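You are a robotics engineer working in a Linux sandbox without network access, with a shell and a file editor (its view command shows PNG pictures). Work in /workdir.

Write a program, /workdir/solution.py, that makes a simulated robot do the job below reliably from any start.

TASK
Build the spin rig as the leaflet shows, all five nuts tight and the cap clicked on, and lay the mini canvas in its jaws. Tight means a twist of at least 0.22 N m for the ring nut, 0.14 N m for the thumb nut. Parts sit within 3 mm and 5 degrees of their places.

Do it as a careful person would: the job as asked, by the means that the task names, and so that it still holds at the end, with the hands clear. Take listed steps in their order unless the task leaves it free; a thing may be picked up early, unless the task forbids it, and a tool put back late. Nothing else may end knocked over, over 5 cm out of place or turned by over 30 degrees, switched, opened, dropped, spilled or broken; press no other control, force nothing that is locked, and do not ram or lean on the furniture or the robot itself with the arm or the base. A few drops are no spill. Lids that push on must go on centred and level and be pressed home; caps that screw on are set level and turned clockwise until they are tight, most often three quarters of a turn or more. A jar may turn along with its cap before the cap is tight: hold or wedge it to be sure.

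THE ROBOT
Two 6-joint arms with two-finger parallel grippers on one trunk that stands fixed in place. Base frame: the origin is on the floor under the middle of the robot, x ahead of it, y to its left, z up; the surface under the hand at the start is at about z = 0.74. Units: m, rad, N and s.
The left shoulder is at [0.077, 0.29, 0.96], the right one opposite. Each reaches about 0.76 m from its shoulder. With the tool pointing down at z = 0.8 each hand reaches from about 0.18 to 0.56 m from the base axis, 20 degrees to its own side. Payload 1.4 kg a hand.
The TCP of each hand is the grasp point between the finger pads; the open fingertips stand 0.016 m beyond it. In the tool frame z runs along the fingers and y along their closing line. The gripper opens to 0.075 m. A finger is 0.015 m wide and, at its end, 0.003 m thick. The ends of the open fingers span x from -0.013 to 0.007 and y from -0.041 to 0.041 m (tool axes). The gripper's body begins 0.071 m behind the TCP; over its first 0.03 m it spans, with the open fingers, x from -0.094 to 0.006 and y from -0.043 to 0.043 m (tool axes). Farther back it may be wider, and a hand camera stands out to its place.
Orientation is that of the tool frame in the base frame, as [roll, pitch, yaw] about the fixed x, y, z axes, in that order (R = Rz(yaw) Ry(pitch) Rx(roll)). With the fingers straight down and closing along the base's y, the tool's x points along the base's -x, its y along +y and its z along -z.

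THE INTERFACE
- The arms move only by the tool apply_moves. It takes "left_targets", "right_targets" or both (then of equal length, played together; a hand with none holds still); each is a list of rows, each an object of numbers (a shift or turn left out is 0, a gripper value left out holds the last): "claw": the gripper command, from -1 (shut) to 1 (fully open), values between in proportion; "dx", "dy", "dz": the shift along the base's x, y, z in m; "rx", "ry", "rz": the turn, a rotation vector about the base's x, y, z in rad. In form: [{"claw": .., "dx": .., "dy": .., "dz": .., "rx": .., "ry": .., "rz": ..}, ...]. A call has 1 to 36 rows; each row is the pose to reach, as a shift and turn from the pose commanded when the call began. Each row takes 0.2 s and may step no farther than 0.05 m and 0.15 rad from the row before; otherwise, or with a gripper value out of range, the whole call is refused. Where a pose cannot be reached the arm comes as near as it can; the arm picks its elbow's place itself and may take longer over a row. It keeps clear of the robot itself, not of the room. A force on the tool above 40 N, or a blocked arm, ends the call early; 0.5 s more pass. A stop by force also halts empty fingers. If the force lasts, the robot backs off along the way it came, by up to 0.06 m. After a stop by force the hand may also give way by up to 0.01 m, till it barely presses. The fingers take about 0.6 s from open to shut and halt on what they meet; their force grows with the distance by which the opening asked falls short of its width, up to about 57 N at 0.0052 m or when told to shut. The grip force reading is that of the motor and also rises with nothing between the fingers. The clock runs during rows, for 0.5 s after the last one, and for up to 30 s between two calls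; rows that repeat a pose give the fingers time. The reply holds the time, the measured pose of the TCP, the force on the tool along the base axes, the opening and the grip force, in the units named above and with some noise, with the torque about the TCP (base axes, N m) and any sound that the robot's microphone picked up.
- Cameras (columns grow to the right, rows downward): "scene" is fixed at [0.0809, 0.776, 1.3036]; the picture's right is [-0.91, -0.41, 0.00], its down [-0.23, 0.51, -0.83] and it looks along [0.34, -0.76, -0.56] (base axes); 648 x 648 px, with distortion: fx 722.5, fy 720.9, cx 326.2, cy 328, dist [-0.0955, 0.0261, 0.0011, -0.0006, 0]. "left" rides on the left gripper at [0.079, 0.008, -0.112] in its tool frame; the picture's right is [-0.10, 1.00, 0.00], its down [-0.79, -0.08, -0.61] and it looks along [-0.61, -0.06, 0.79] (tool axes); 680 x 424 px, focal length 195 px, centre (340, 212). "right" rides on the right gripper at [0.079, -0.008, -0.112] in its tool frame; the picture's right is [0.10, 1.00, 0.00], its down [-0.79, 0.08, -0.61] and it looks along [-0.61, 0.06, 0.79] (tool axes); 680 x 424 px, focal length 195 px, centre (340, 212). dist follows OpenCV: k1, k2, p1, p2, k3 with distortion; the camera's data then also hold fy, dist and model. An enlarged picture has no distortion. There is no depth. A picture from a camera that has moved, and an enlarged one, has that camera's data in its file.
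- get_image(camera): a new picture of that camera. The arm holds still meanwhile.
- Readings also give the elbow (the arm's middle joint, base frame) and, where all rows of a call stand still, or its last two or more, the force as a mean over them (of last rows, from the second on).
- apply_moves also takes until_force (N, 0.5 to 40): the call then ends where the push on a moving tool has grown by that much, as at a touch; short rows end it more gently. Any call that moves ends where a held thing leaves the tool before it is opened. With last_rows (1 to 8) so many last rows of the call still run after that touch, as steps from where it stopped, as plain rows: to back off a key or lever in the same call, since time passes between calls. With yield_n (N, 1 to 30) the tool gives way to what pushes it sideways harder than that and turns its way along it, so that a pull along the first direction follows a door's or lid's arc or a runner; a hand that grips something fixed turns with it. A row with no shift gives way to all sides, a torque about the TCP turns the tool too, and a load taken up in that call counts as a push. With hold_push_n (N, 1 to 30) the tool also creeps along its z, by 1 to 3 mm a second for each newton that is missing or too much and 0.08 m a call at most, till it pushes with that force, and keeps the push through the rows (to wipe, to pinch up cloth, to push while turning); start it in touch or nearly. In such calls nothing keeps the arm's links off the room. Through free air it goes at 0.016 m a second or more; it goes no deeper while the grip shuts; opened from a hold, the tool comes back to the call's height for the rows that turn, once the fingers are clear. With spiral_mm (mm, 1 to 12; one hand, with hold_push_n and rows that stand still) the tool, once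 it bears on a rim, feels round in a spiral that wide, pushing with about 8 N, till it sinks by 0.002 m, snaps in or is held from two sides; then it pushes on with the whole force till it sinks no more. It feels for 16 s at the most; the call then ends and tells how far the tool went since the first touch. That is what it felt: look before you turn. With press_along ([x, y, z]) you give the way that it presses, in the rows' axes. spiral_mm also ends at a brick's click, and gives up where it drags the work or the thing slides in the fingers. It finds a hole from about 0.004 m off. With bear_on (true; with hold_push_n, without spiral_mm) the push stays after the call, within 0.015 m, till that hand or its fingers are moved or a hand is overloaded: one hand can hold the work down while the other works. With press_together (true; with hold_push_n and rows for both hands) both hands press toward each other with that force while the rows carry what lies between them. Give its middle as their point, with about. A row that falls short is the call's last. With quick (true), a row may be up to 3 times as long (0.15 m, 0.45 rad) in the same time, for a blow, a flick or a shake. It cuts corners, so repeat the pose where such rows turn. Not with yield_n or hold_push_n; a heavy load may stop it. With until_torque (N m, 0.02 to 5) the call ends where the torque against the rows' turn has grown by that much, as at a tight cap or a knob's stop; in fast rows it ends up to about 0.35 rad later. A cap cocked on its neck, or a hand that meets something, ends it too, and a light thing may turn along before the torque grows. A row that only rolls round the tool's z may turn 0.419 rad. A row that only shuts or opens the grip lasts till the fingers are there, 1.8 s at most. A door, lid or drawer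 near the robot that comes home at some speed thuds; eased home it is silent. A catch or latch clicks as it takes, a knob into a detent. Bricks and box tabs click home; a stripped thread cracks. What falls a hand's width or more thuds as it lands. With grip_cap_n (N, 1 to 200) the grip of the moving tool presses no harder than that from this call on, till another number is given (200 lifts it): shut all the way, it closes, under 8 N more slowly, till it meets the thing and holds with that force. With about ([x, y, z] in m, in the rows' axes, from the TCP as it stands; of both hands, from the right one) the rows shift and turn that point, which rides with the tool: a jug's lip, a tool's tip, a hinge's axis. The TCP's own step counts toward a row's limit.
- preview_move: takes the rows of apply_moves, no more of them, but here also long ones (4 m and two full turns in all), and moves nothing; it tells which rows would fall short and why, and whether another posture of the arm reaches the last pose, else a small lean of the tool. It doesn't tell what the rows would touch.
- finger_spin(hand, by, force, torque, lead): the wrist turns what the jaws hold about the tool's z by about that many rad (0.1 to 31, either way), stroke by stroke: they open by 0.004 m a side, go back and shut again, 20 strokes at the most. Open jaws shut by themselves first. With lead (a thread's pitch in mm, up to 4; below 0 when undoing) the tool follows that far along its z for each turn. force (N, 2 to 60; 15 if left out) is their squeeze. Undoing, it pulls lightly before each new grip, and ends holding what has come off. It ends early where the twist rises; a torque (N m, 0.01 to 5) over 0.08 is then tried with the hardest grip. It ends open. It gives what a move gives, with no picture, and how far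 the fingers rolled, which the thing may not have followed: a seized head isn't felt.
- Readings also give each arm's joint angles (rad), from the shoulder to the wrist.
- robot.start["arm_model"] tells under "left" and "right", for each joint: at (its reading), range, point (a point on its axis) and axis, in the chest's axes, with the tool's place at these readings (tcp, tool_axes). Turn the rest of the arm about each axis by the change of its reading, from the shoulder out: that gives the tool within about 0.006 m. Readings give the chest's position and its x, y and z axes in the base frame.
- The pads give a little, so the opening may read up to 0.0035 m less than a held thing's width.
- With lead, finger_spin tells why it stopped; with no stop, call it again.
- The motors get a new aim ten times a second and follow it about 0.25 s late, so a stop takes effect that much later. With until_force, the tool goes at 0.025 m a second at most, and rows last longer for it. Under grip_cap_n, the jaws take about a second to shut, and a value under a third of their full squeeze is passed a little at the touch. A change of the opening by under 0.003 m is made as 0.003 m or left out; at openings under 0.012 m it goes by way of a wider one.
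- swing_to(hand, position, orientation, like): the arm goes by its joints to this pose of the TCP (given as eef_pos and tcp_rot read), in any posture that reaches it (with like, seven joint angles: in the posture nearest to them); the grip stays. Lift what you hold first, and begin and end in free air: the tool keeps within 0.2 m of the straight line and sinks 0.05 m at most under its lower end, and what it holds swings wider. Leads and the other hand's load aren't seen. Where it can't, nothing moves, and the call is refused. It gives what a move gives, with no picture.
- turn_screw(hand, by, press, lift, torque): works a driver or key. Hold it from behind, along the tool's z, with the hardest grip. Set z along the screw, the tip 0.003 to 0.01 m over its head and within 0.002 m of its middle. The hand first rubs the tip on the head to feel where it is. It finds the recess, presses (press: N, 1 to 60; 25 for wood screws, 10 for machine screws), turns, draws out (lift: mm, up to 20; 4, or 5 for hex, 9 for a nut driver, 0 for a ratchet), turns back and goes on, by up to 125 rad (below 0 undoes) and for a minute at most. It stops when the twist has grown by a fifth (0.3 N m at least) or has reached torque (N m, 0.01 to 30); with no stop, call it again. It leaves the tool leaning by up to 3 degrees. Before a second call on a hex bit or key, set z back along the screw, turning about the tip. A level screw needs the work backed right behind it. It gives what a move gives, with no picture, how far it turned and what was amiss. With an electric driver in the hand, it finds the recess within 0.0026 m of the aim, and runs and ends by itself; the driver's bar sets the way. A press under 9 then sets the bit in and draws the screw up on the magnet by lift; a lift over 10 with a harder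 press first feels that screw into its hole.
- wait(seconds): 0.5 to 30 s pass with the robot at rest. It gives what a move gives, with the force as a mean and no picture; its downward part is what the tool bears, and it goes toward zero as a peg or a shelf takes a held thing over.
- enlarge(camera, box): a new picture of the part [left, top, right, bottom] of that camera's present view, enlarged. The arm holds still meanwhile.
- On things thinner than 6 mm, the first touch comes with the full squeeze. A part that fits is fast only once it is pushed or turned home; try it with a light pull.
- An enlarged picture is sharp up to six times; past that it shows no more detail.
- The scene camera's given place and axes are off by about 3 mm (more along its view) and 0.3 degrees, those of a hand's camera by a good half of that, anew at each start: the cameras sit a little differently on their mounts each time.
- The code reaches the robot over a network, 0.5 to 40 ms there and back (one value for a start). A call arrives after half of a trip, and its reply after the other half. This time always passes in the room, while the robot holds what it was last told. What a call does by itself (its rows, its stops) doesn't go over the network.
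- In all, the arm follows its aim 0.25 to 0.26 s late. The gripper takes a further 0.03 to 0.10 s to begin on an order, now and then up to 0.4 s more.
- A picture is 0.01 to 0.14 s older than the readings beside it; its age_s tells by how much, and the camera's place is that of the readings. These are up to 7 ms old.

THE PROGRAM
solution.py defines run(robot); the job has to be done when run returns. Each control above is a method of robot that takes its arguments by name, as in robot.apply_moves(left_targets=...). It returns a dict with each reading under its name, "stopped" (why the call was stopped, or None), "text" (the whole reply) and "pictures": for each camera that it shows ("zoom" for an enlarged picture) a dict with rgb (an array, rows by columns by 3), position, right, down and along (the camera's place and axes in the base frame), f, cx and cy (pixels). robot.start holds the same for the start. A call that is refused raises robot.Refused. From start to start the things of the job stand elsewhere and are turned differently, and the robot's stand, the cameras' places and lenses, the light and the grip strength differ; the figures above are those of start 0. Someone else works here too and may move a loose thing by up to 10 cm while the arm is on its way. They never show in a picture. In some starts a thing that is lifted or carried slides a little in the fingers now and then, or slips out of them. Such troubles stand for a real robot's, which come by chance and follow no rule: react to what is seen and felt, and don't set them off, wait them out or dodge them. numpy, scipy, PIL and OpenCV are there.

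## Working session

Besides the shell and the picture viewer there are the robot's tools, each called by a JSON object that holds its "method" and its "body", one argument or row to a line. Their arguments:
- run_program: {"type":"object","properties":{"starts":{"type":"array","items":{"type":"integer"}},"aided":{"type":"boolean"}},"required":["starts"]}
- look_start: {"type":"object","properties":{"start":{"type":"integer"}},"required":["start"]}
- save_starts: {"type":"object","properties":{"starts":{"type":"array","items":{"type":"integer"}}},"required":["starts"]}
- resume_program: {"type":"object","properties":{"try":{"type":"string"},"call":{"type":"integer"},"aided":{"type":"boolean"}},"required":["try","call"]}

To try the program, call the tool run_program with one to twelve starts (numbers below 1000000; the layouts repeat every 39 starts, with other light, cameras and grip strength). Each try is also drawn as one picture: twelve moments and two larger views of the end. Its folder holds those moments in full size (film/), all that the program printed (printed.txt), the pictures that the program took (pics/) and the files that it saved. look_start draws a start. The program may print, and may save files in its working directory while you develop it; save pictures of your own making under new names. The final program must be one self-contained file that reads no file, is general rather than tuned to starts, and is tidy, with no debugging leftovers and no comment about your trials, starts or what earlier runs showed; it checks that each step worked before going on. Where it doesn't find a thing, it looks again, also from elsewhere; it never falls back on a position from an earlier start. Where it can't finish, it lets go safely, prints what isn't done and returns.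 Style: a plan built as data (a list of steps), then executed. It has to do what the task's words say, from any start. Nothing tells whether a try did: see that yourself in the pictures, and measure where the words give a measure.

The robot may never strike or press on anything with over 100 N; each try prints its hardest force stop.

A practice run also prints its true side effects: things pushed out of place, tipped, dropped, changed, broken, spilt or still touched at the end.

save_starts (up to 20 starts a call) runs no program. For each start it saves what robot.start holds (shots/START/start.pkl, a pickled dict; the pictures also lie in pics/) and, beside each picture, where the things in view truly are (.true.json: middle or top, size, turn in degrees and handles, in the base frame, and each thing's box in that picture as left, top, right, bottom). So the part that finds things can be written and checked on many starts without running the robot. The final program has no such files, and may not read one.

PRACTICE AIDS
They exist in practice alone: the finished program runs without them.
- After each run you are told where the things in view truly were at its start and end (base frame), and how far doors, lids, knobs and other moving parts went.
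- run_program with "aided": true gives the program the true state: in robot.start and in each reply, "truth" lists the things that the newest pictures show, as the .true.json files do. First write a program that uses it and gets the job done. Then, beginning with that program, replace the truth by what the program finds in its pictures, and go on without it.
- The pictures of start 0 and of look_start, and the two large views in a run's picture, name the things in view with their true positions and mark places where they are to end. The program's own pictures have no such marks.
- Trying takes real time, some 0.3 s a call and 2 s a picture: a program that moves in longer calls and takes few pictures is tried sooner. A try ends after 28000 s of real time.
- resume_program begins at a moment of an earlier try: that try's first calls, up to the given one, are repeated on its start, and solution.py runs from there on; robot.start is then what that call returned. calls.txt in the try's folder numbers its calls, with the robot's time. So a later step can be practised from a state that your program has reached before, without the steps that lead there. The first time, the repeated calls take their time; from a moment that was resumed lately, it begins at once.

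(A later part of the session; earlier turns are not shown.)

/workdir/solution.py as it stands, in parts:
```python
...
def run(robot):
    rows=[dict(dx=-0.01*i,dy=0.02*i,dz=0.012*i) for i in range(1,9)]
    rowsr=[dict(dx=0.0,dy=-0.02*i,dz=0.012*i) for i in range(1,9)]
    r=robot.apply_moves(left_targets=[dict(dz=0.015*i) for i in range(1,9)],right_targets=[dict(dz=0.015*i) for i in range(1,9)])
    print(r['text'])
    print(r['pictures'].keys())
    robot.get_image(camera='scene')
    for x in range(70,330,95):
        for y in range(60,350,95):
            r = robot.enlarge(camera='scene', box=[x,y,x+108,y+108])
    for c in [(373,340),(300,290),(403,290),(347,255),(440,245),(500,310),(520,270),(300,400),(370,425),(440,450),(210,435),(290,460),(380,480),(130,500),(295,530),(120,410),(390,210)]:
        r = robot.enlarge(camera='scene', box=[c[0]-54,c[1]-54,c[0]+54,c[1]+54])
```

View /workdir/out/leaf.png

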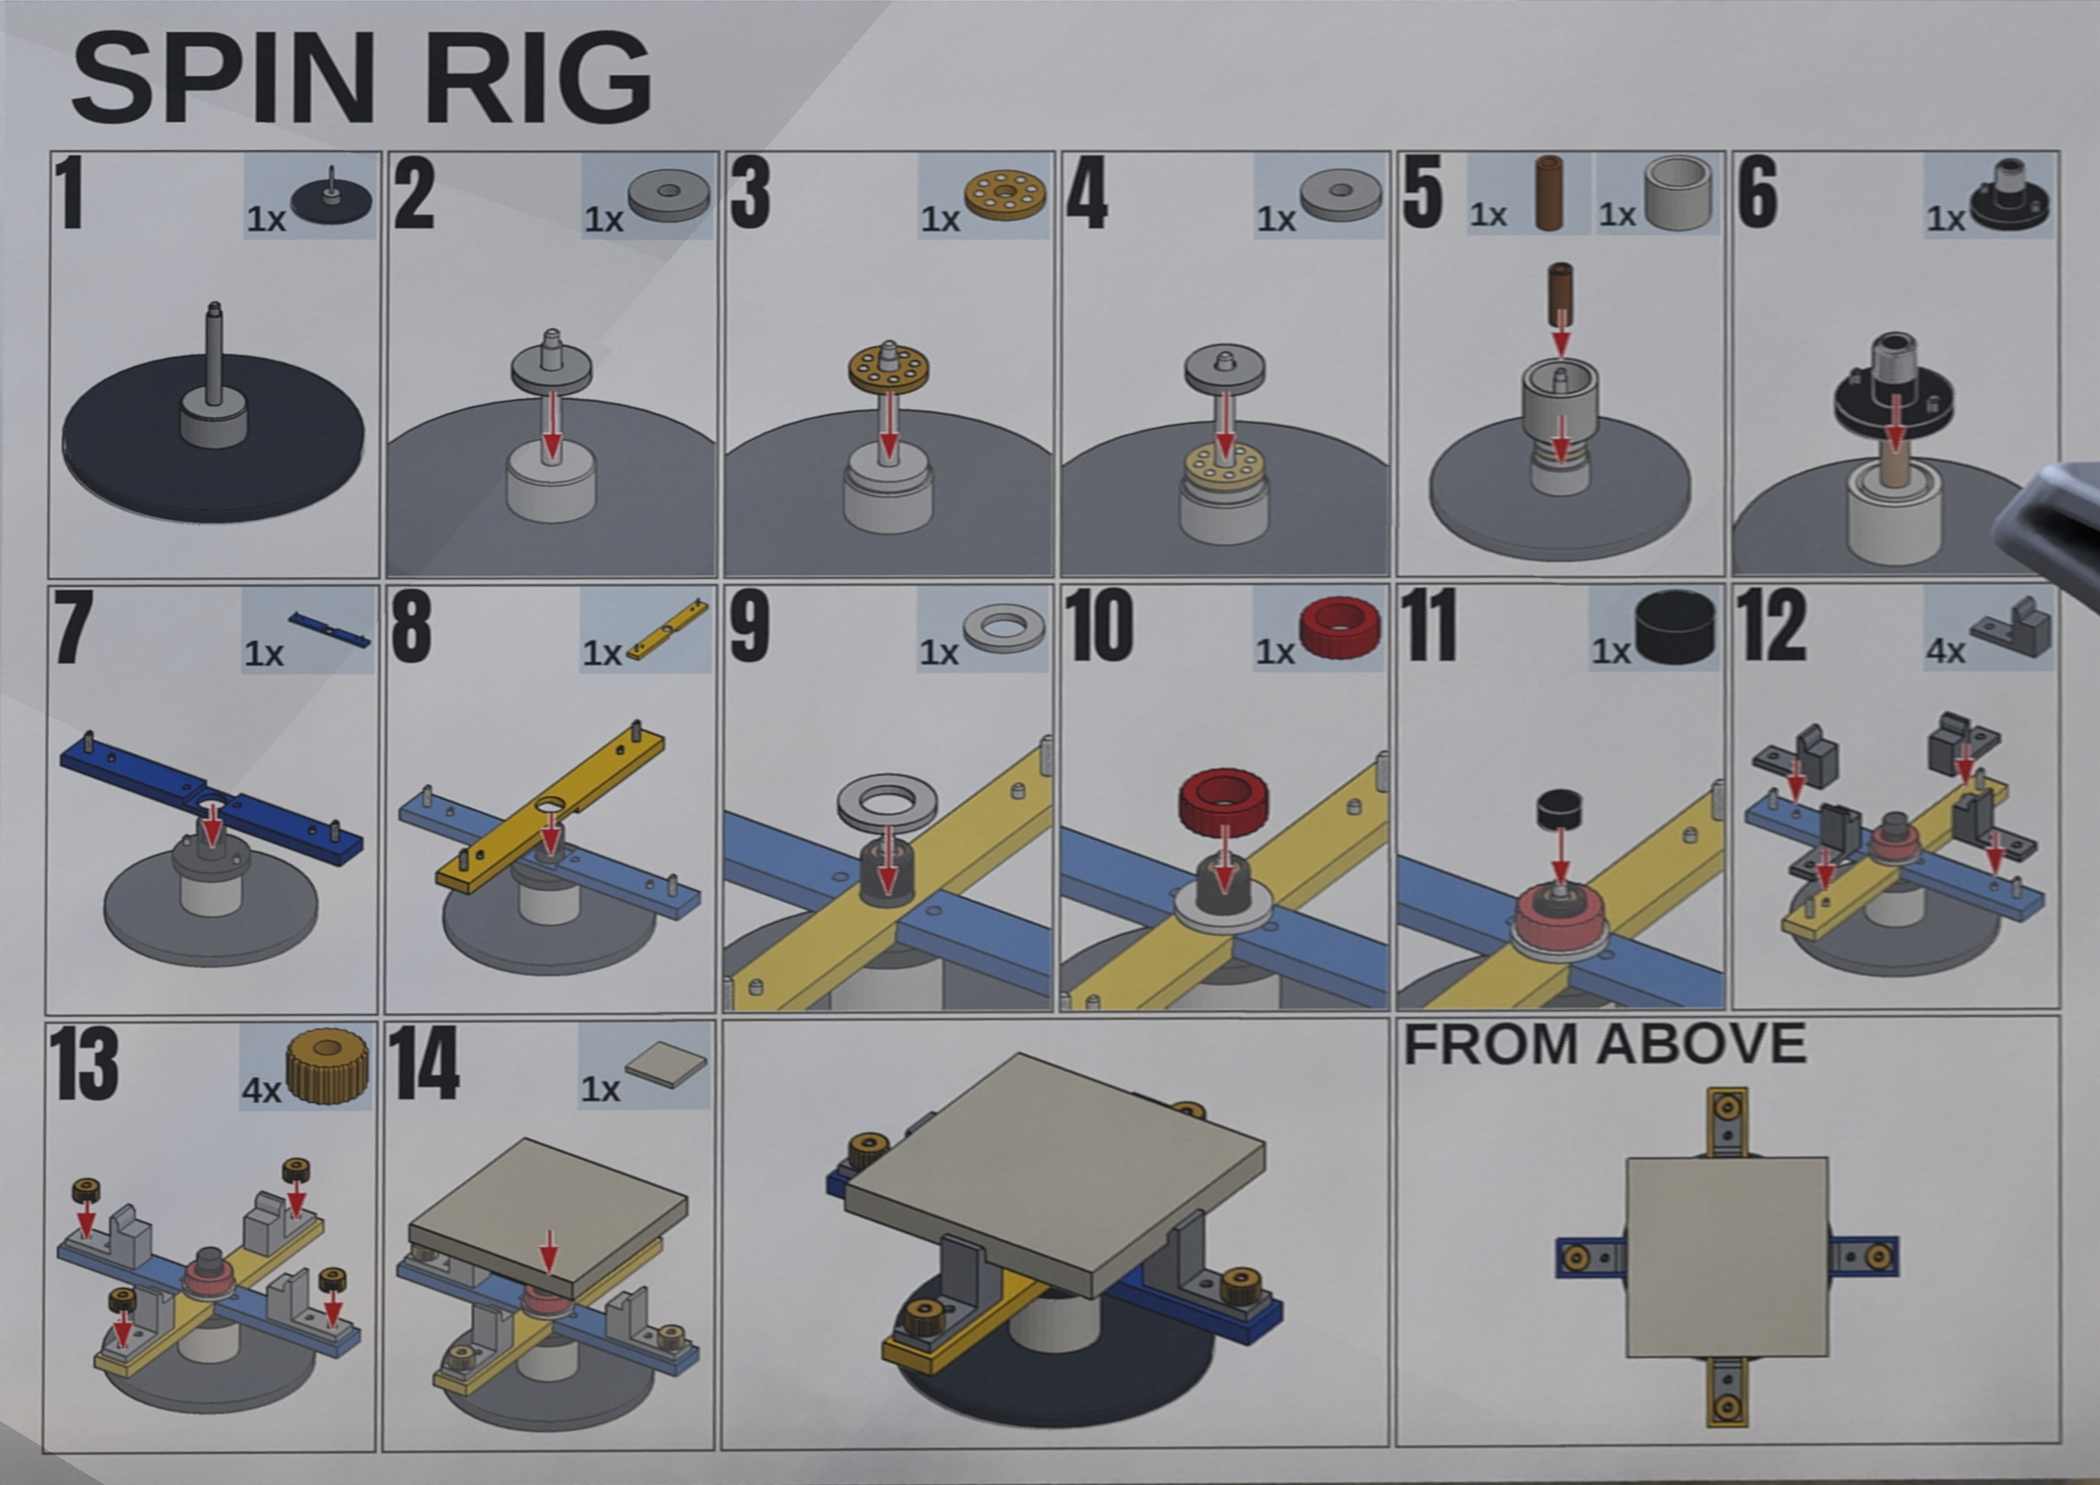

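View /workdir/out/parts0.png

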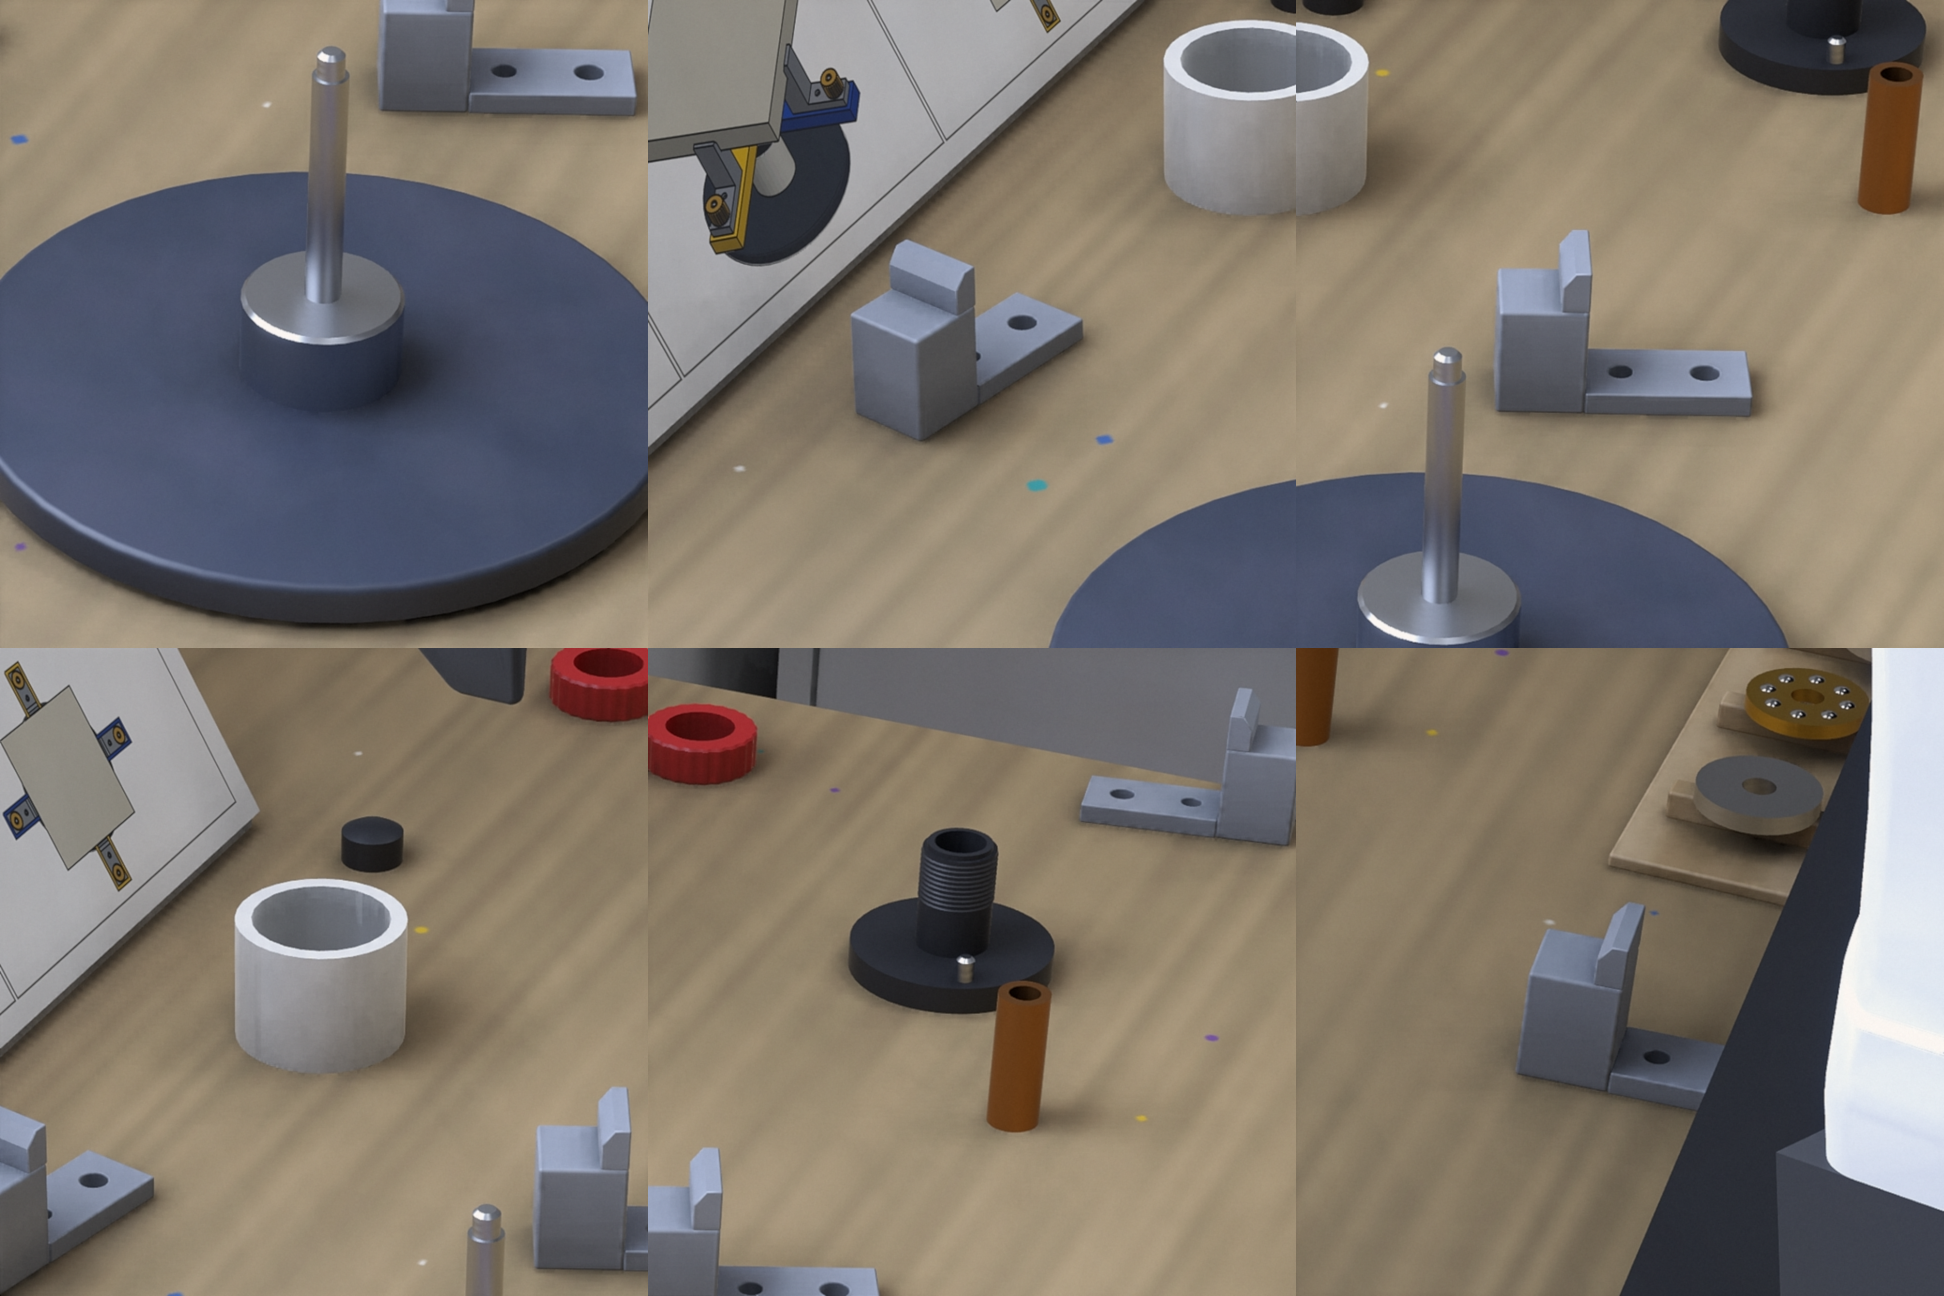

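View /workdir/out/parts1.png

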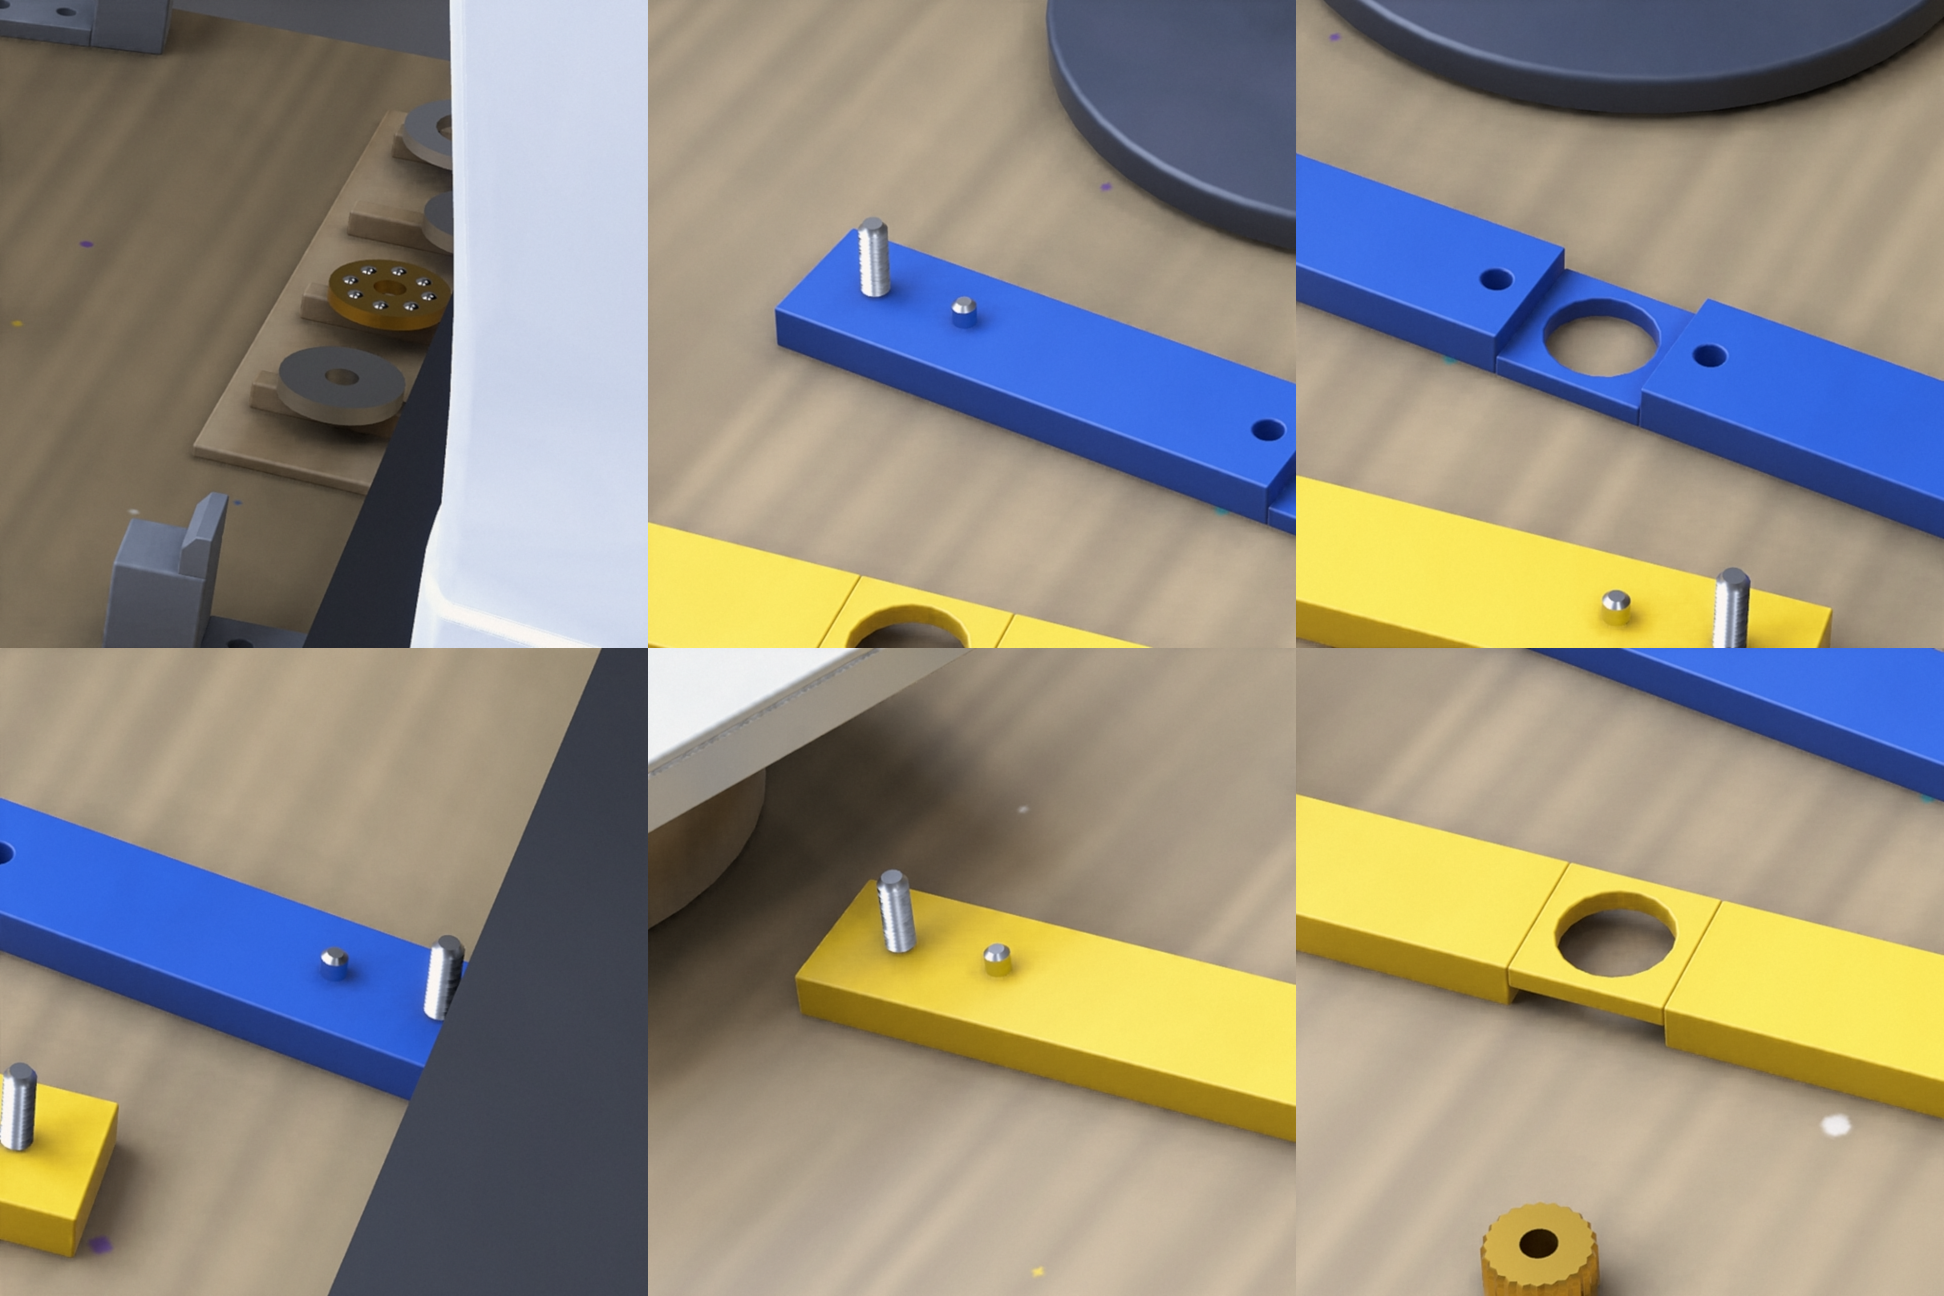

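View /workdir/out/parts2.png

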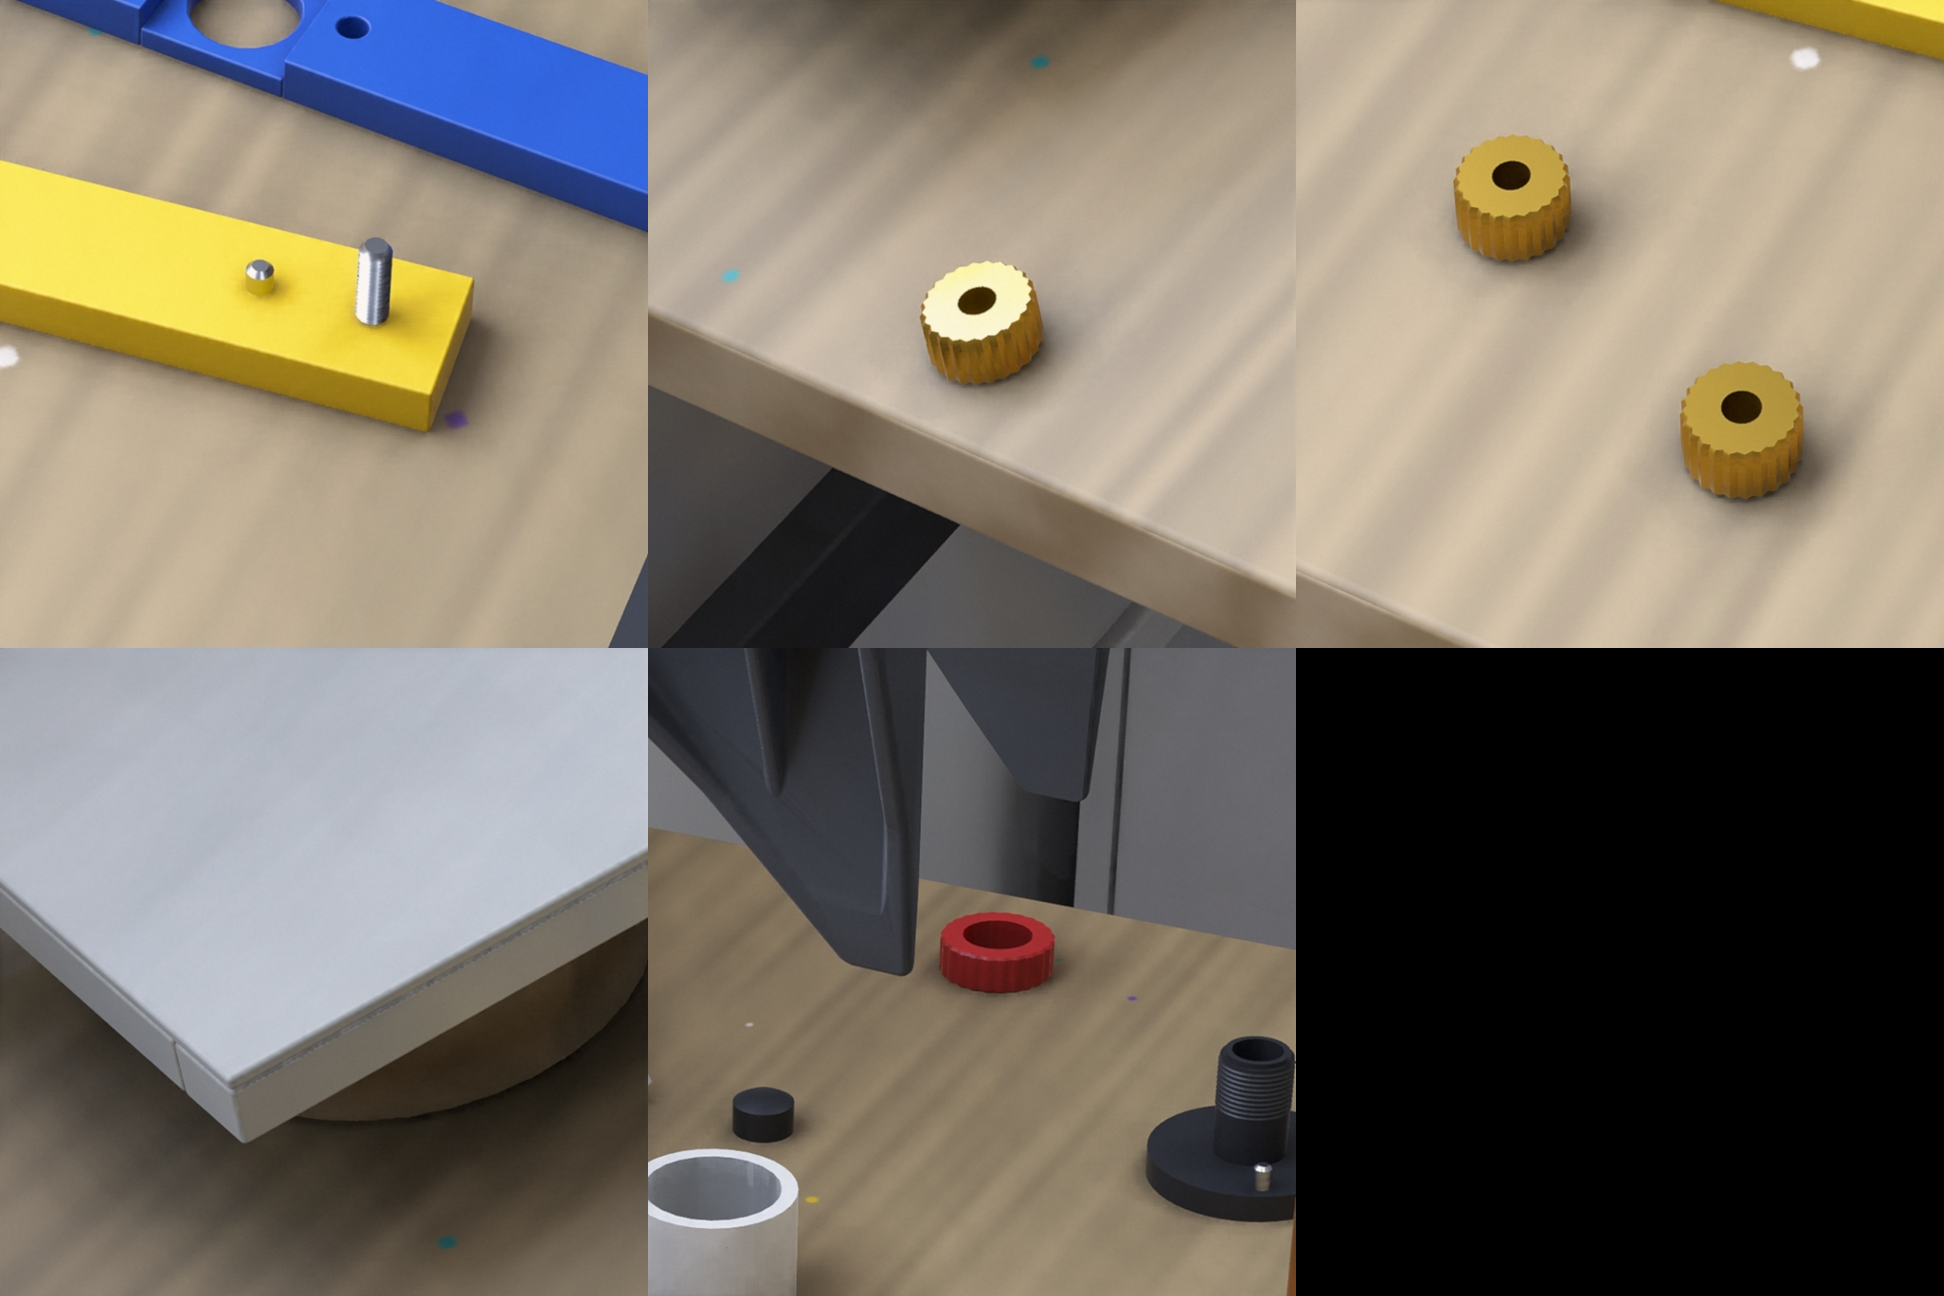

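```bash
cd /workdir; cat > tools/mont.py <<'EOF'
import pickle,numpy as np,cv2,json
ims=[]
for s in range(20):
    st=pickle.load(open(f'shots/{s}/start.pkl','rb'))
    im=st['pictures']['scene']['rgb'][:,:,::-1].copy()
    cv2.putText(im,str(s),(10,30),0,1,(0,0,255),2)
    ims.append(cv2.resize(im,(486,486),interpolation=cv2.INTER_AREA))
    p=st['pictures']['scene']
    print(s,p['position'],p['along'],p['f'],p['rgb'].shape,st['pictures']['left']['f'],st['left_eef_pos'],st['right_eef_pos'],st['chest position'])
cv2.imwrite('out/m0.png',np.vstack([np.hstack(ims[i*4:i*4+4]) for i in range(3)]))
cv2.imwrite('out/m1.png',np.vstack([np.hstack(ims[i*4:i*4+4]) for i in range(3,5)]))
import collections
T=collections.defaultdict(list)
for s in range(20):
    seen={}
    for c in ['scene','left','right']:
        for t in json.load(open(f'shots/{s}/pics/000_{c}.true.json'))['things']:
            seen[(t['name'],tuple(t['centre']))]=t
    for t in seen.values(): T[t['name']].append((s,t['centre'],t['yaw'],t['size']))
for k,v in T.items():
    print(k,set(tuple(x[3]) for x in v))
    print('  ',' '.join(f"{x[0]}:({x[1][0]:.2f},{x[1][1]:.2f},{x[1][2]:.3f},{x[2]:.0f})" for x in v))
EOF
python3 tools/mont.py
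```

```text
0 [0.0809 0.776  1.3036] [ 0.3427 -0.7554 -0.5585] 722.5 (648, 648, 3) 195.1 [0.3058, 0.1307, 0.9863] [0.3092, -0.1197, 0.9863] [-0.0002, -0.0, 0.96]
1 [ 0.2013 -0.4514  1.6979] [ 0.0855  0.477  -0.8747] 620.7 (648, 648, 3) 195.1 [0.2768, 0.3505, 0.9861] [0.3122, -0.3653, 0.9816] [-0.0002, 0.0002, 0.96]
2 [ 0.2305 -0.5541  1.6589] [ 0.2308  0.5774 -0.7832] 713.6 (648, 648, 3) 195.1 [0.3322, 0.215, 0.9863] [0.2841, -0.4293, 0.9826] [-0.0, 0.0001, 0.96]
3 [-0.0703  0.9186  1.1734] [ 0.4743 -0.788  -0.3925] 780.4 (648, 648, 3) 195.1 [0.2407, 0.3158, 1.0095] [0.311, -0.367, 0.9857] [-0.0, 0.0, 0.96]
4 [ 0.2735 -0.739   1.5223] [ 0.1427  0.6399 -0.7551] 622.8 (648, 648, 3) 195.1 [0.2592, 0.0827, 1.0171] [0.2993, -0.1425, 0.986] [0.0001, -0.0, 0.9601]
5 [ 0.0261 -0.0061  1.496 ] [ 0.5755 -0.049  -0.8163] 284.4 (648, 648, 3) 195.1 [0.2915, 0.4124, 0.9835] [0.305, -0.25, 1.0126] [-0.0, 0.0, 0.96]
6 [ 0.1039 -0.6516  1.3038] [ 0.2622  0.7833 -0.5637] 561.6 (648, 648, 3) 195.1 [0.2809, 0.2808, 0.9858] [0.2691, 0.0048, 0.987] [0.0, 0.0002, 0.96]
7 [-0.0492  0.175   2.1253] [ 0.3254 -0.1176 -0.9382] 787.5 (648, 648, 3) 195.1 [0.2578, 0.0863, 0.9868] [0.3124, -0.1112, 0.9868] [-0.0001, 0.0, 0.9599]
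8 [ 0.0507 -0.1957  2.1561] [ 0.2732  0.1853 -0.944 ] 787.5 (648, 648, 3) 195.1 [0.3383, 0.2572, 1.0138] [0.2891, -0.4172, 0.9791] [-0.0001, 0.0, 0.9601]
9 [ 0.0812 -0.6652  1.5178] [ 0.3928  0.5088 -0.7661] 642.5 (648, 648, 3) 195.1 [0.3148, 0.1051, 0.987] [0.2984, -0.1469, 1.0165] [-0.0002, 0.0001, 0.9601]
10 [0.0877 0.237  1.8305] [ 0.2554 -0.1596 -0.9536] 542.2 (648, 648, 3) 195.1 [0.2939, 0.2617, 0.9857] [0.3015, -0.3934, 0.9837] [-0.0, 0.0001, 0.9599]
11 [ 0.0414 -0.1866  2.1902] [ 0.2906  0.1559 -0.9441] 787.5 (648, 648, 3) 195.1 [0.3355, 0.2071, 0.9855] [0.287, -0.4236, 0.9842] [0.0, -0.0001, 0.9601]
12 [ 0.0777 -0.7068  1.438 ] [ 0.4316  0.6161 -0.6589] 632.3 (648, 648, 3) 195.1 [0.3155, 0.1072, 0.9883] [0.3104, -0.12, 0.9861] [-0.0002, -0.0001, 0.96]
13 [ 0.0125 -0.8055  1.1459] [ 0.4945  0.8124 -0.309 ] 736.6 (648, 648, 3) 195.1 [0.2901, 0.1602, 1.0152] [0.2758, -0.4414, 0.9856] [0.0002, -0.0, 0.9601]
14 [0.1548 0.82   1.5509] [ 0.3243 -0.6612 -0.6765] 631.3 (648, 648, 3) 195.1 [0.3012, 0.1449, 0.9853] [0.3034, -0.1359, 0.9869] [0.0, -0.0002, 0.9601]
15 [ 0.1599 -0.5596  1.9846] [ 0.22    0.434  -0.8736] 787.5 (648, 648, 3) 195.1 [0.2501, 0.4768, 0.9845] [0.2658, -0.0809, 1.0285] [-0.0002, -0.0001, 0.9602]
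16 [0.0072 1.1157 1.4268] [ 0.2683 -0.8617 -0.4307] 777.2 (648, 648, 3) 195.1 [0.2677, 0.0526, 0.9877] [0.3464, -0.2427, 0.9863] [0.0001, 0.0002, 0.9599]
17 [ 0.1075 -0.4484  1.6583] [ 0.3735  0.3481 -0.8599] 576.7 (648, 648, 3) 195.1 [0.2542, 0.0948, 1.0272] [0.2843, -0.1722, 1.0236] [0.0001, 0.0, 0.96]
18 [ 0.1058 -0.4793  1.7   ] [ 0.3044  0.5007 -0.8103] 690.7 (648, 648, 3) 195.1 [0.296, 0.1509, 0.9852] [0.2877, -0.4285, 0.9824] [-0.0, -0.0001, 0.9601]
19 [ 0.2612 -0.7676  1.4077] [ 0.1679  0.7207 -0.6726] 557.8 (648, 648, 3) 195.1 [0.3096, 0.1246, 0.9862] [0.2945, -0.1515, 0.9864] [0.0, 0.0, 0.9599]
round rig base {(0.16, 0.16, 0.092)}
   0:(0.35,0.04,0.786,-86) 1:(0.33,0.18,0.786,98) 2:(0.44,0.12,0.786,3) 3:(0.35,0.13,0.786,96) 4:(0.41,-0.05,0.786,15) 5:(0.45,-0.12,0.786,-106) 6:(0.29,0.15,0.786,-165) 7:(0.34,0.02,0.786,-167) 8:(0.41,0.11,0.786,95) 9:(0.39,-0.09,0.786,-15) 10:(0.33,0.12,0.786,12) 11:(0.43,0.13,0.786,108) 12:(0.39,0.05,0.786,-25) 13:(0.37,0.09,0.786,-78) 14:(0.48,0.04,0.786,75) 15:(0.43,0.12,0.786,99) 16:(0.49,-0.13,0.786,164) 17:(0.44,0.04,0.786,83) 18:(0.42,0.11,0.786,98) 19:(0.37,-0.05,0.786,-21)
bearing washer {(0.032, 0.032, 0.005)}
   0:(0.20,-0.21,0.754,88) 0:(0.18,-0.31,0.754,91) 1:(0.28,-0.05,0.754,111) 1:(0.32,-0.14,0.754,112) 2:(0.36,-0.13,0.754,105) 2:(0.39,-0.23,0.754,105) 3:(0.27,-0.09,0.754,102) 3:(0.29,-0.19,0.754,102) 4:(0.38,-0.28,0.754,105) 4:(0.40,-0.38,0.754,103) 5:(0.23,-0.21,0.754,80) 5:(0.20,-0.31,0.754,68) 6:(0.24,-0.06,0.753,108) 6:(0.25,-0.16,0.754,99) 7:(0.21,-0.19,0.754,82) 7:(0.21,-0.29,0.754,87) 8:(0.31,-0.11,0.754,109) 8:(0.33,-0.21,0.754,100) 9:(0.25,-0.24,0.753,82) 9:(0.23,-0.35,0.754,77) 10:(0.22,-0.08,0.752,92) 10:(0.24,-0.19,0.754,94) 11:(0.32,-0.13,0.754,100) 11:(0.34,-0.23,0.754,100) 12:(0.31,-0.19,0.754,92) 12:(0.31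,-0.30,0.754,91) 13:(0.34,-0.19,0.754,99) 13:(0.36,-0.29,0.754,102) 14:(0.29,-0.09,0.754,64) 14:(0.26,-0.19,0.754,76) 15:(0.36,-0.12,0.754,93) 15:(0.38,-0.22,0.754,98) 16:(0.26,-0.28,0.754,82) 16:(0.23,-0.38,0.754,81) 17:(0.30,-0.18,0.753,87) 17:(0.31,-0.30,0.754,94) 18:(0.33,-0.10,0.753,96) 18:(0.34,-0.21,0.754,98) 19:(0.31,-0.19,0.752,95) 19:(0.32,-0.31,0.754,88)
ball cage {(0.032, 0.032, 0.006)}
   0:(0.20,-0.26,0.755,88) 1:(0.30,-0.10,0.755,105) 2:(0.38,-0.18,0.755,114) 3:(0.27,-0.13,0.754,106) 4:(0.39,-0.33,0.755,100) 5:(0.22,-0.26,0.755,80) 6:(0.24,-0.11,0.754,101) 7:(0.20,-0.24,0.755,85) 8:(0.32,-0.16,0.755,96) 9:(0.24,-0.30,0.754,83) 10:(0.25,-0.15,0.754,94) 11:(0.34,-0.18,0.755,98) 12:(0.31,-0.25,0.755,94) 13:(0.34,-0.24,0.755,102) 14:(0.27,-0.14,0.755,74) 15:(0.36,-0.17,0.755,103) 16:(0.24,-0.33,0.755,76) 17:(0.30,-0.24,0.755,94) 18:(0.34,-0.16,0.755,98) 19:(0.32,-0.26,0.755,85)
splash sleeve {(0.046, 0.046, 0.034)}
   0:(0.47,-0.17,0.757,-113) 1:(0.54,-0.12,0.757,-134) 2:(0.41,-0.06,0.757,102) 3:(0.51,0.04,0.757,30) 4:(0.58,0.03,0.757,53) 5:(0.30,-0.25,0.757,-115) 6:(0.35,0.01,0.757,-102) 7:(0.29,-0.18,0.757,-175) 8:(0.50,-0.24,0.757,-124) 9:(0.42,-0.26,0.757,92) 10:(0.41,-0.01,0.757,-13) 11:(0.51,-0.29,0.757,-79) 12:(0.67,-0.34,0.757,-109) 13:(0.41,-0.13,0.757,26) 14:(0.59,-0.29,0.757,1) 15:(0.47,0.00,0.757,3) 16:(0.35,-0.06,0.757,111) 17:(0.51,-0.17,0.757,-87) 18:(0.57,0.12,0.757,-86) 19:(0.47,0.10,0.757,-169)
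bronze bush {(0.014, 0.014, 0.038)}
   0:(0.32,-0.22,0.759,-28) 1:(0.57,-0.17,0.759,167) 2:(0.49,-0.06,0.759,63) 3:(0.45,-0.04,0.759,99) 4:(0.65,-0.42,0.759,-170) 5:(0.55,-0.42,0.759,49) 6:(0.41,0.14,0.759,-108) 7:(0.41,-0.20,0.759,62) 8:(0.43,-0.19,0.759,-14) 9:(0.30,-0.33,0.759,144) 10:(0.40,-0.19,0.759,132) 11:(0.56,-0.16,0.759,-91) 12:(0.58,-0.28,0.759,-125) 13:(0.51,-0.02,0.759,60) 14:(0.29,0.01,0.759,-140) 15:(0.46,-0.14,0.759,56) 16:(0.44,-0.24,0.759,70) 17:(0.58,-0.16,0.759,-161) 18:(0.42,-0.22,0.759,-143) 19:(0.57,-0.36,0.759,-83)
rig hub {(0.058, 0.058, 0.039)}
   0:(0.36,-0.30,0.760,-64) 1:(0.40,-0.12,0.760,37) 2:(0.49,-0.23,0.760,169) 3:(0.51,-0.22,0.760,16) 4:(0.54,-0.42,0.760,-95) 5:(0.33,-0.34,0.760,-95) 6:(0.35,-0.09,0.760,118) 7:(0.56,-0.32,0.760,179) 8:(0.54,-0.05,0.760,113) 9:(0.38,-0.35,0.760,-102) 10:(0.52,-0.07,0.760,-174) 11:(0.42,-0.02,0.760,-147) 12:(0.46,-0.30,0.760,-72) 13:(0.59,-0.21,0.760,72) 14:(0.42,-0.23,0.760,-118) 15:(0.53,-0.20,0.760,-117) 16:(0.30,-0.42,0.760,89) 17:(0.38,-0.34,0.760,34) 18:(0.63,-0.20,0.760,-65) 19:(0.60,-0.28,0.760,-90)
lower cross bar {(0.256, 0.03, 0.027)}
   0:(0.30,0.19,0.753,-5) 1:(0.28,0.34,0.753,-152) 2:(0.38,0.29,0.753,16) 3:(0.29,0.32,0.753,11) 4:(0.37,0.26,0.753,-173) 5:(0.44,0.15,0.753,-8) 6:(0.25,0.34,0.753,9) 7:(0.34,0.20,0.753,-3) 8:(0.33,0.30,0.753,12) 9:(0.41,0.11,0.753,-17) 10:(0.37,0.27,0.753,-171) 11:(0.37,0.26,0.753,9) 12:(0.37,0.21,0.753,1) 13:(0.44,0.23,0.753,15) 14:(0.55,0.25,0.753,162) 15:(0.41,0.28,0.753,-175) 16:(0.40,0.07,0.753,-9) 17:(0.24,-0.00,0.753,-85) 18:(0.36,0.30,0.753,7) 19:(0.39,0.19,0.753,0)
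upper cross bar {(0.256, 0.03, 0.027)}
   0:(0.36,0.27,0.753,5) 1:(0.24,0.45,0.753,15) 2:(0.32,0.35,0.753,13) 3:(0.27,0.38,0.753,12) 4:(0.36,0.16,0.753,11) 5:(0.41,0.24,0.753,-11) 6:(0.28,0.40,0.753,-170) 7:(0.37,0.28,0.753,6) 8:(0.40,0.36,0.753,9) 9:(0.43,0.20,0.753,-25) 10:(0.35,0.42,0.753,1) 11:(0.36,0.34,0.753,20) 12:(0.38,0.26,0.753,5) 13:(0.32,0.31,0.753,27) 14:(0.48,0.33,0.753,-14) 15:(0.40,0.34,0.753,8) 16:(0.42,0.14,0.753,-19) 17:(0.42,0.24,0.753,-170) 18:(0.32,0.41,0.753,-30) 19:(0.39,0.25,0.753,2)
wide clamp washer {(0.04, 0.04, 0.004)}
   0:(0.19,-0.37,0.754,88) 1:(0.33,-0.20,0.754,105) 2:(0.40,-0.28,0.754,105) 3:(0.30,-0.24,0.754,102) 4:(0.41,-0.43,0.754,103) 5:(0.20,-0.37,0.754,80) 6:(0.28,-0.22,0.754,101) 7:(0.21,-0.34,0.754,87) 8:(0.34,-0.26,0.754,98) 9:(0.21,-0.40,0.754,77) 10:(0.24,-0.25,0.754,94) 11:(0.36,-0.29,0.754,98) 12:(0.31,-0.36,0.754,94) 13:(0.37,-0.35,0.754,102) 14:(0.25,-0.24,0.754,76) 15:(0.38,-0.27,0.754,98) 16:(0.23,-0.44,0.754,81) 17:(0.31,-0.35,0.754,94) 18:(0.35,-0.26,0.754,98) 19:(0.33,-0.36,0.754,92)
canvas jaw {(0.063, 0.022, 0.04)}
   0:(0.35,-0.10,0.760,-158) 0:(0.20,-0.09,0.760,-177) 0:(0.50,-0.04,0.760,-104) 0:(0.33,-0.42,0.760,8) 1:(0.53,0.10,0.760,116) 1:(0.34,0.03,0.760,32) 1:(0.53,0.01,0.760,-160) 1:(0.43,0.03,0.760,149) 2:(0.61,-0.08,0.760,-168) 2:(0.33,-0.03,0.760,-43) 2:(0.65,-0.16,0.760,101) 2:(0.50,-0.02,0.760,18) 3:(0.53,-0.03,0.760,34) 3:(0.37,-0.07,0.760,-14) 3:(0.49,0.17,0.760,157) 3:(0.53,-0.10,0.760,12) 4:(0.49,-0.24,0.760,91) 4:(0.49,-0.32,0.760,146) 4:(0.50,-0.15,0.760,19) 4:(0.56,-0.24,0.760,-34) 5:(0.38,-0.24,0.760,16) 5:(0.43,-0.35,0.760,2) 5:(0.47,-0.44,0.760,-10) 5:(0.34,-0.43,0.760,77) 6:(0.48,0.26,0.760,138) 6:(0.53,-0.06,0.760,9) 6:(0.44,-0.01,0.760,69) 6:(0.56,-0.19,0.760,20) 7:(0.35,-0.27,0.760,63) 7:(0.32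,-0.37,0.760,-111) 7:(0.49,-0.05,0.760,25) 7:(0.44,-0.33,0.760,-158) 8:(0.30,0.04,0.760,-100) 8:(0.53,-0.14,0.760,63) 8:(0.62,-0.20,0.760,-123) 8:(0.45,-0.08,0.760,-32) 9:(0.52,-0.31,0.760,139) 9:(0.55,-0.44,0.760,-72) 9:(0.54,-0.20,0.760,-61) 9:(0.45,-0.46,0.760,72) 10:(0.48,0.16,0.760,-6) 10:(0.51,0.04,0.760,-139) 10:(0.59,-0.21,0.760,-6) 10:(0.32,-0.04,0.760,44) 11:(0.57,0.03,0.760,-175) 11:(0.56,-0.05,0.760,-176) 11:(0.49,-0.22,0.760,139) 11:(0.63,-0.14,0.760,-58) 12:(0.58,-0.12,0.760,11) 12:(0.56,-0.02,0.760,59) 12:(0.59,-0.20,0.760,-137) 12:(0.40,-0.13,0.760,-163) 13:(0.53,0.09,0.760,-45) 13:(0.57,-0.02,0.760,-45) 13:(0.52,-0.34,0.760,67) 13:(0.42,-0.04,0.760,-168) 14:(0.46,-0.15,0.760,49) 14:(0.57,-0.05,0.760,85) 14:(0.67,-0.33,0.760,-14) 14:(0.44,-0.07,0.760,166) 15:(0.59,0.27,0.760,-124) 15:(0.33,-0.03,0.760,-62) 15:(0.66,-0.21,0.760,7) 15:(0.53,-0.07,0.760,-46) 16:(0.42,-0.29,0.760,-37) 16:(0.33,-0.21,0.760,90) 16:(0.51,-0.36,0.760,-169) 16:(0.63,-0.47,0.760,89) 17:(0.47,-0.36,0.760,-75) 17:(0.41,-0.11,0.760,-122) 17:(0.55,-0.32,0.760,10) 17:(0.66,-0.27,0.760,-61) 18:(0.58,-0.07,0.760,177) 18:(0.44,-0.04,0.760,-150) 18:(0.42,-0.13,0.760,-163) 18:(0.57,0.01,0.760,-64) 19:(0.66,-0.35,0.760,-170) 19:(0.59,-0.08,0.760,-126) 19:(0.53,-0.20,0.760,-172) 19:(0.45,-0.34,0.760,90)
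mini canvas {(0.15, 0.15, 0.016)}
   0:(0.57,0.27,0.795,-110) 1:(0.50,0.56,0.795,-75) 2:(0.58,0.46,0.795,-53) 3:(0.39,0.50,0.795,-63) 4:(0.61,0.29,0.795,-69) 5:(0.62,0.22,0.795,-84) 6:(0.48,0.52,0.795,-42) 7:(0.60,0.29,0.795,-130) 8:(0.61,0.45,0.795,-101) 9:(0.76,0.14,0.795,-74) 10:(0.57,0.44,0.795,-61) 11:(0.57,0.43,0.795,-81) 12:(0.63,0.30,0.795,-70) 13:(0.57,0.35,0.795,-78) 14:(0.75,0.32,0.795,-104) 15:(0.66,0.42,0.795,-65) 16:(0.67,0.20,0.795,-111) 17:(0.59,0.37,0.795,-94) 18:(0.59,0.41,0.795,-84) 19:(0.66,0.33,0.795,-50)
ring nut {(0.036, 0.036, 0.012)}
   0:(0.48,-0.40,0.746,48) 1:(0.48,0.21,0.746,-67) 2:(0.66,-0.24,0.746,58) 3:(0.42,-0.22,0.746,-129) 4:(0.62,-0.14,0.746,101) 5:(0.30,-0.00,0.746,112) 6:(0.44,-0.09,0.746,-54) 7:(0.36,-0.15,0.746,160) 8:(0.55,0.18,0.746,-53) 9:(0.35,-0.23,0.746,124) 10:(0.49,-0.24,0.746,148) 11:(0.76,-0.25,0.746,-98) 12:(0.51,-0.21,0.746,164) 13:(0.43,-0.24,0.746,-26) 14:(0.36,-0.30,0.746,160) 15:(0.58,0.12,0.746,139) 16:(0.39,-0.48,0.746,124) 17:(0.47,-0.28,0.746,-164) 18:(0.51,-0.11,0.746,-66) 19:(0.42,-0.23,0.746,-18)
```

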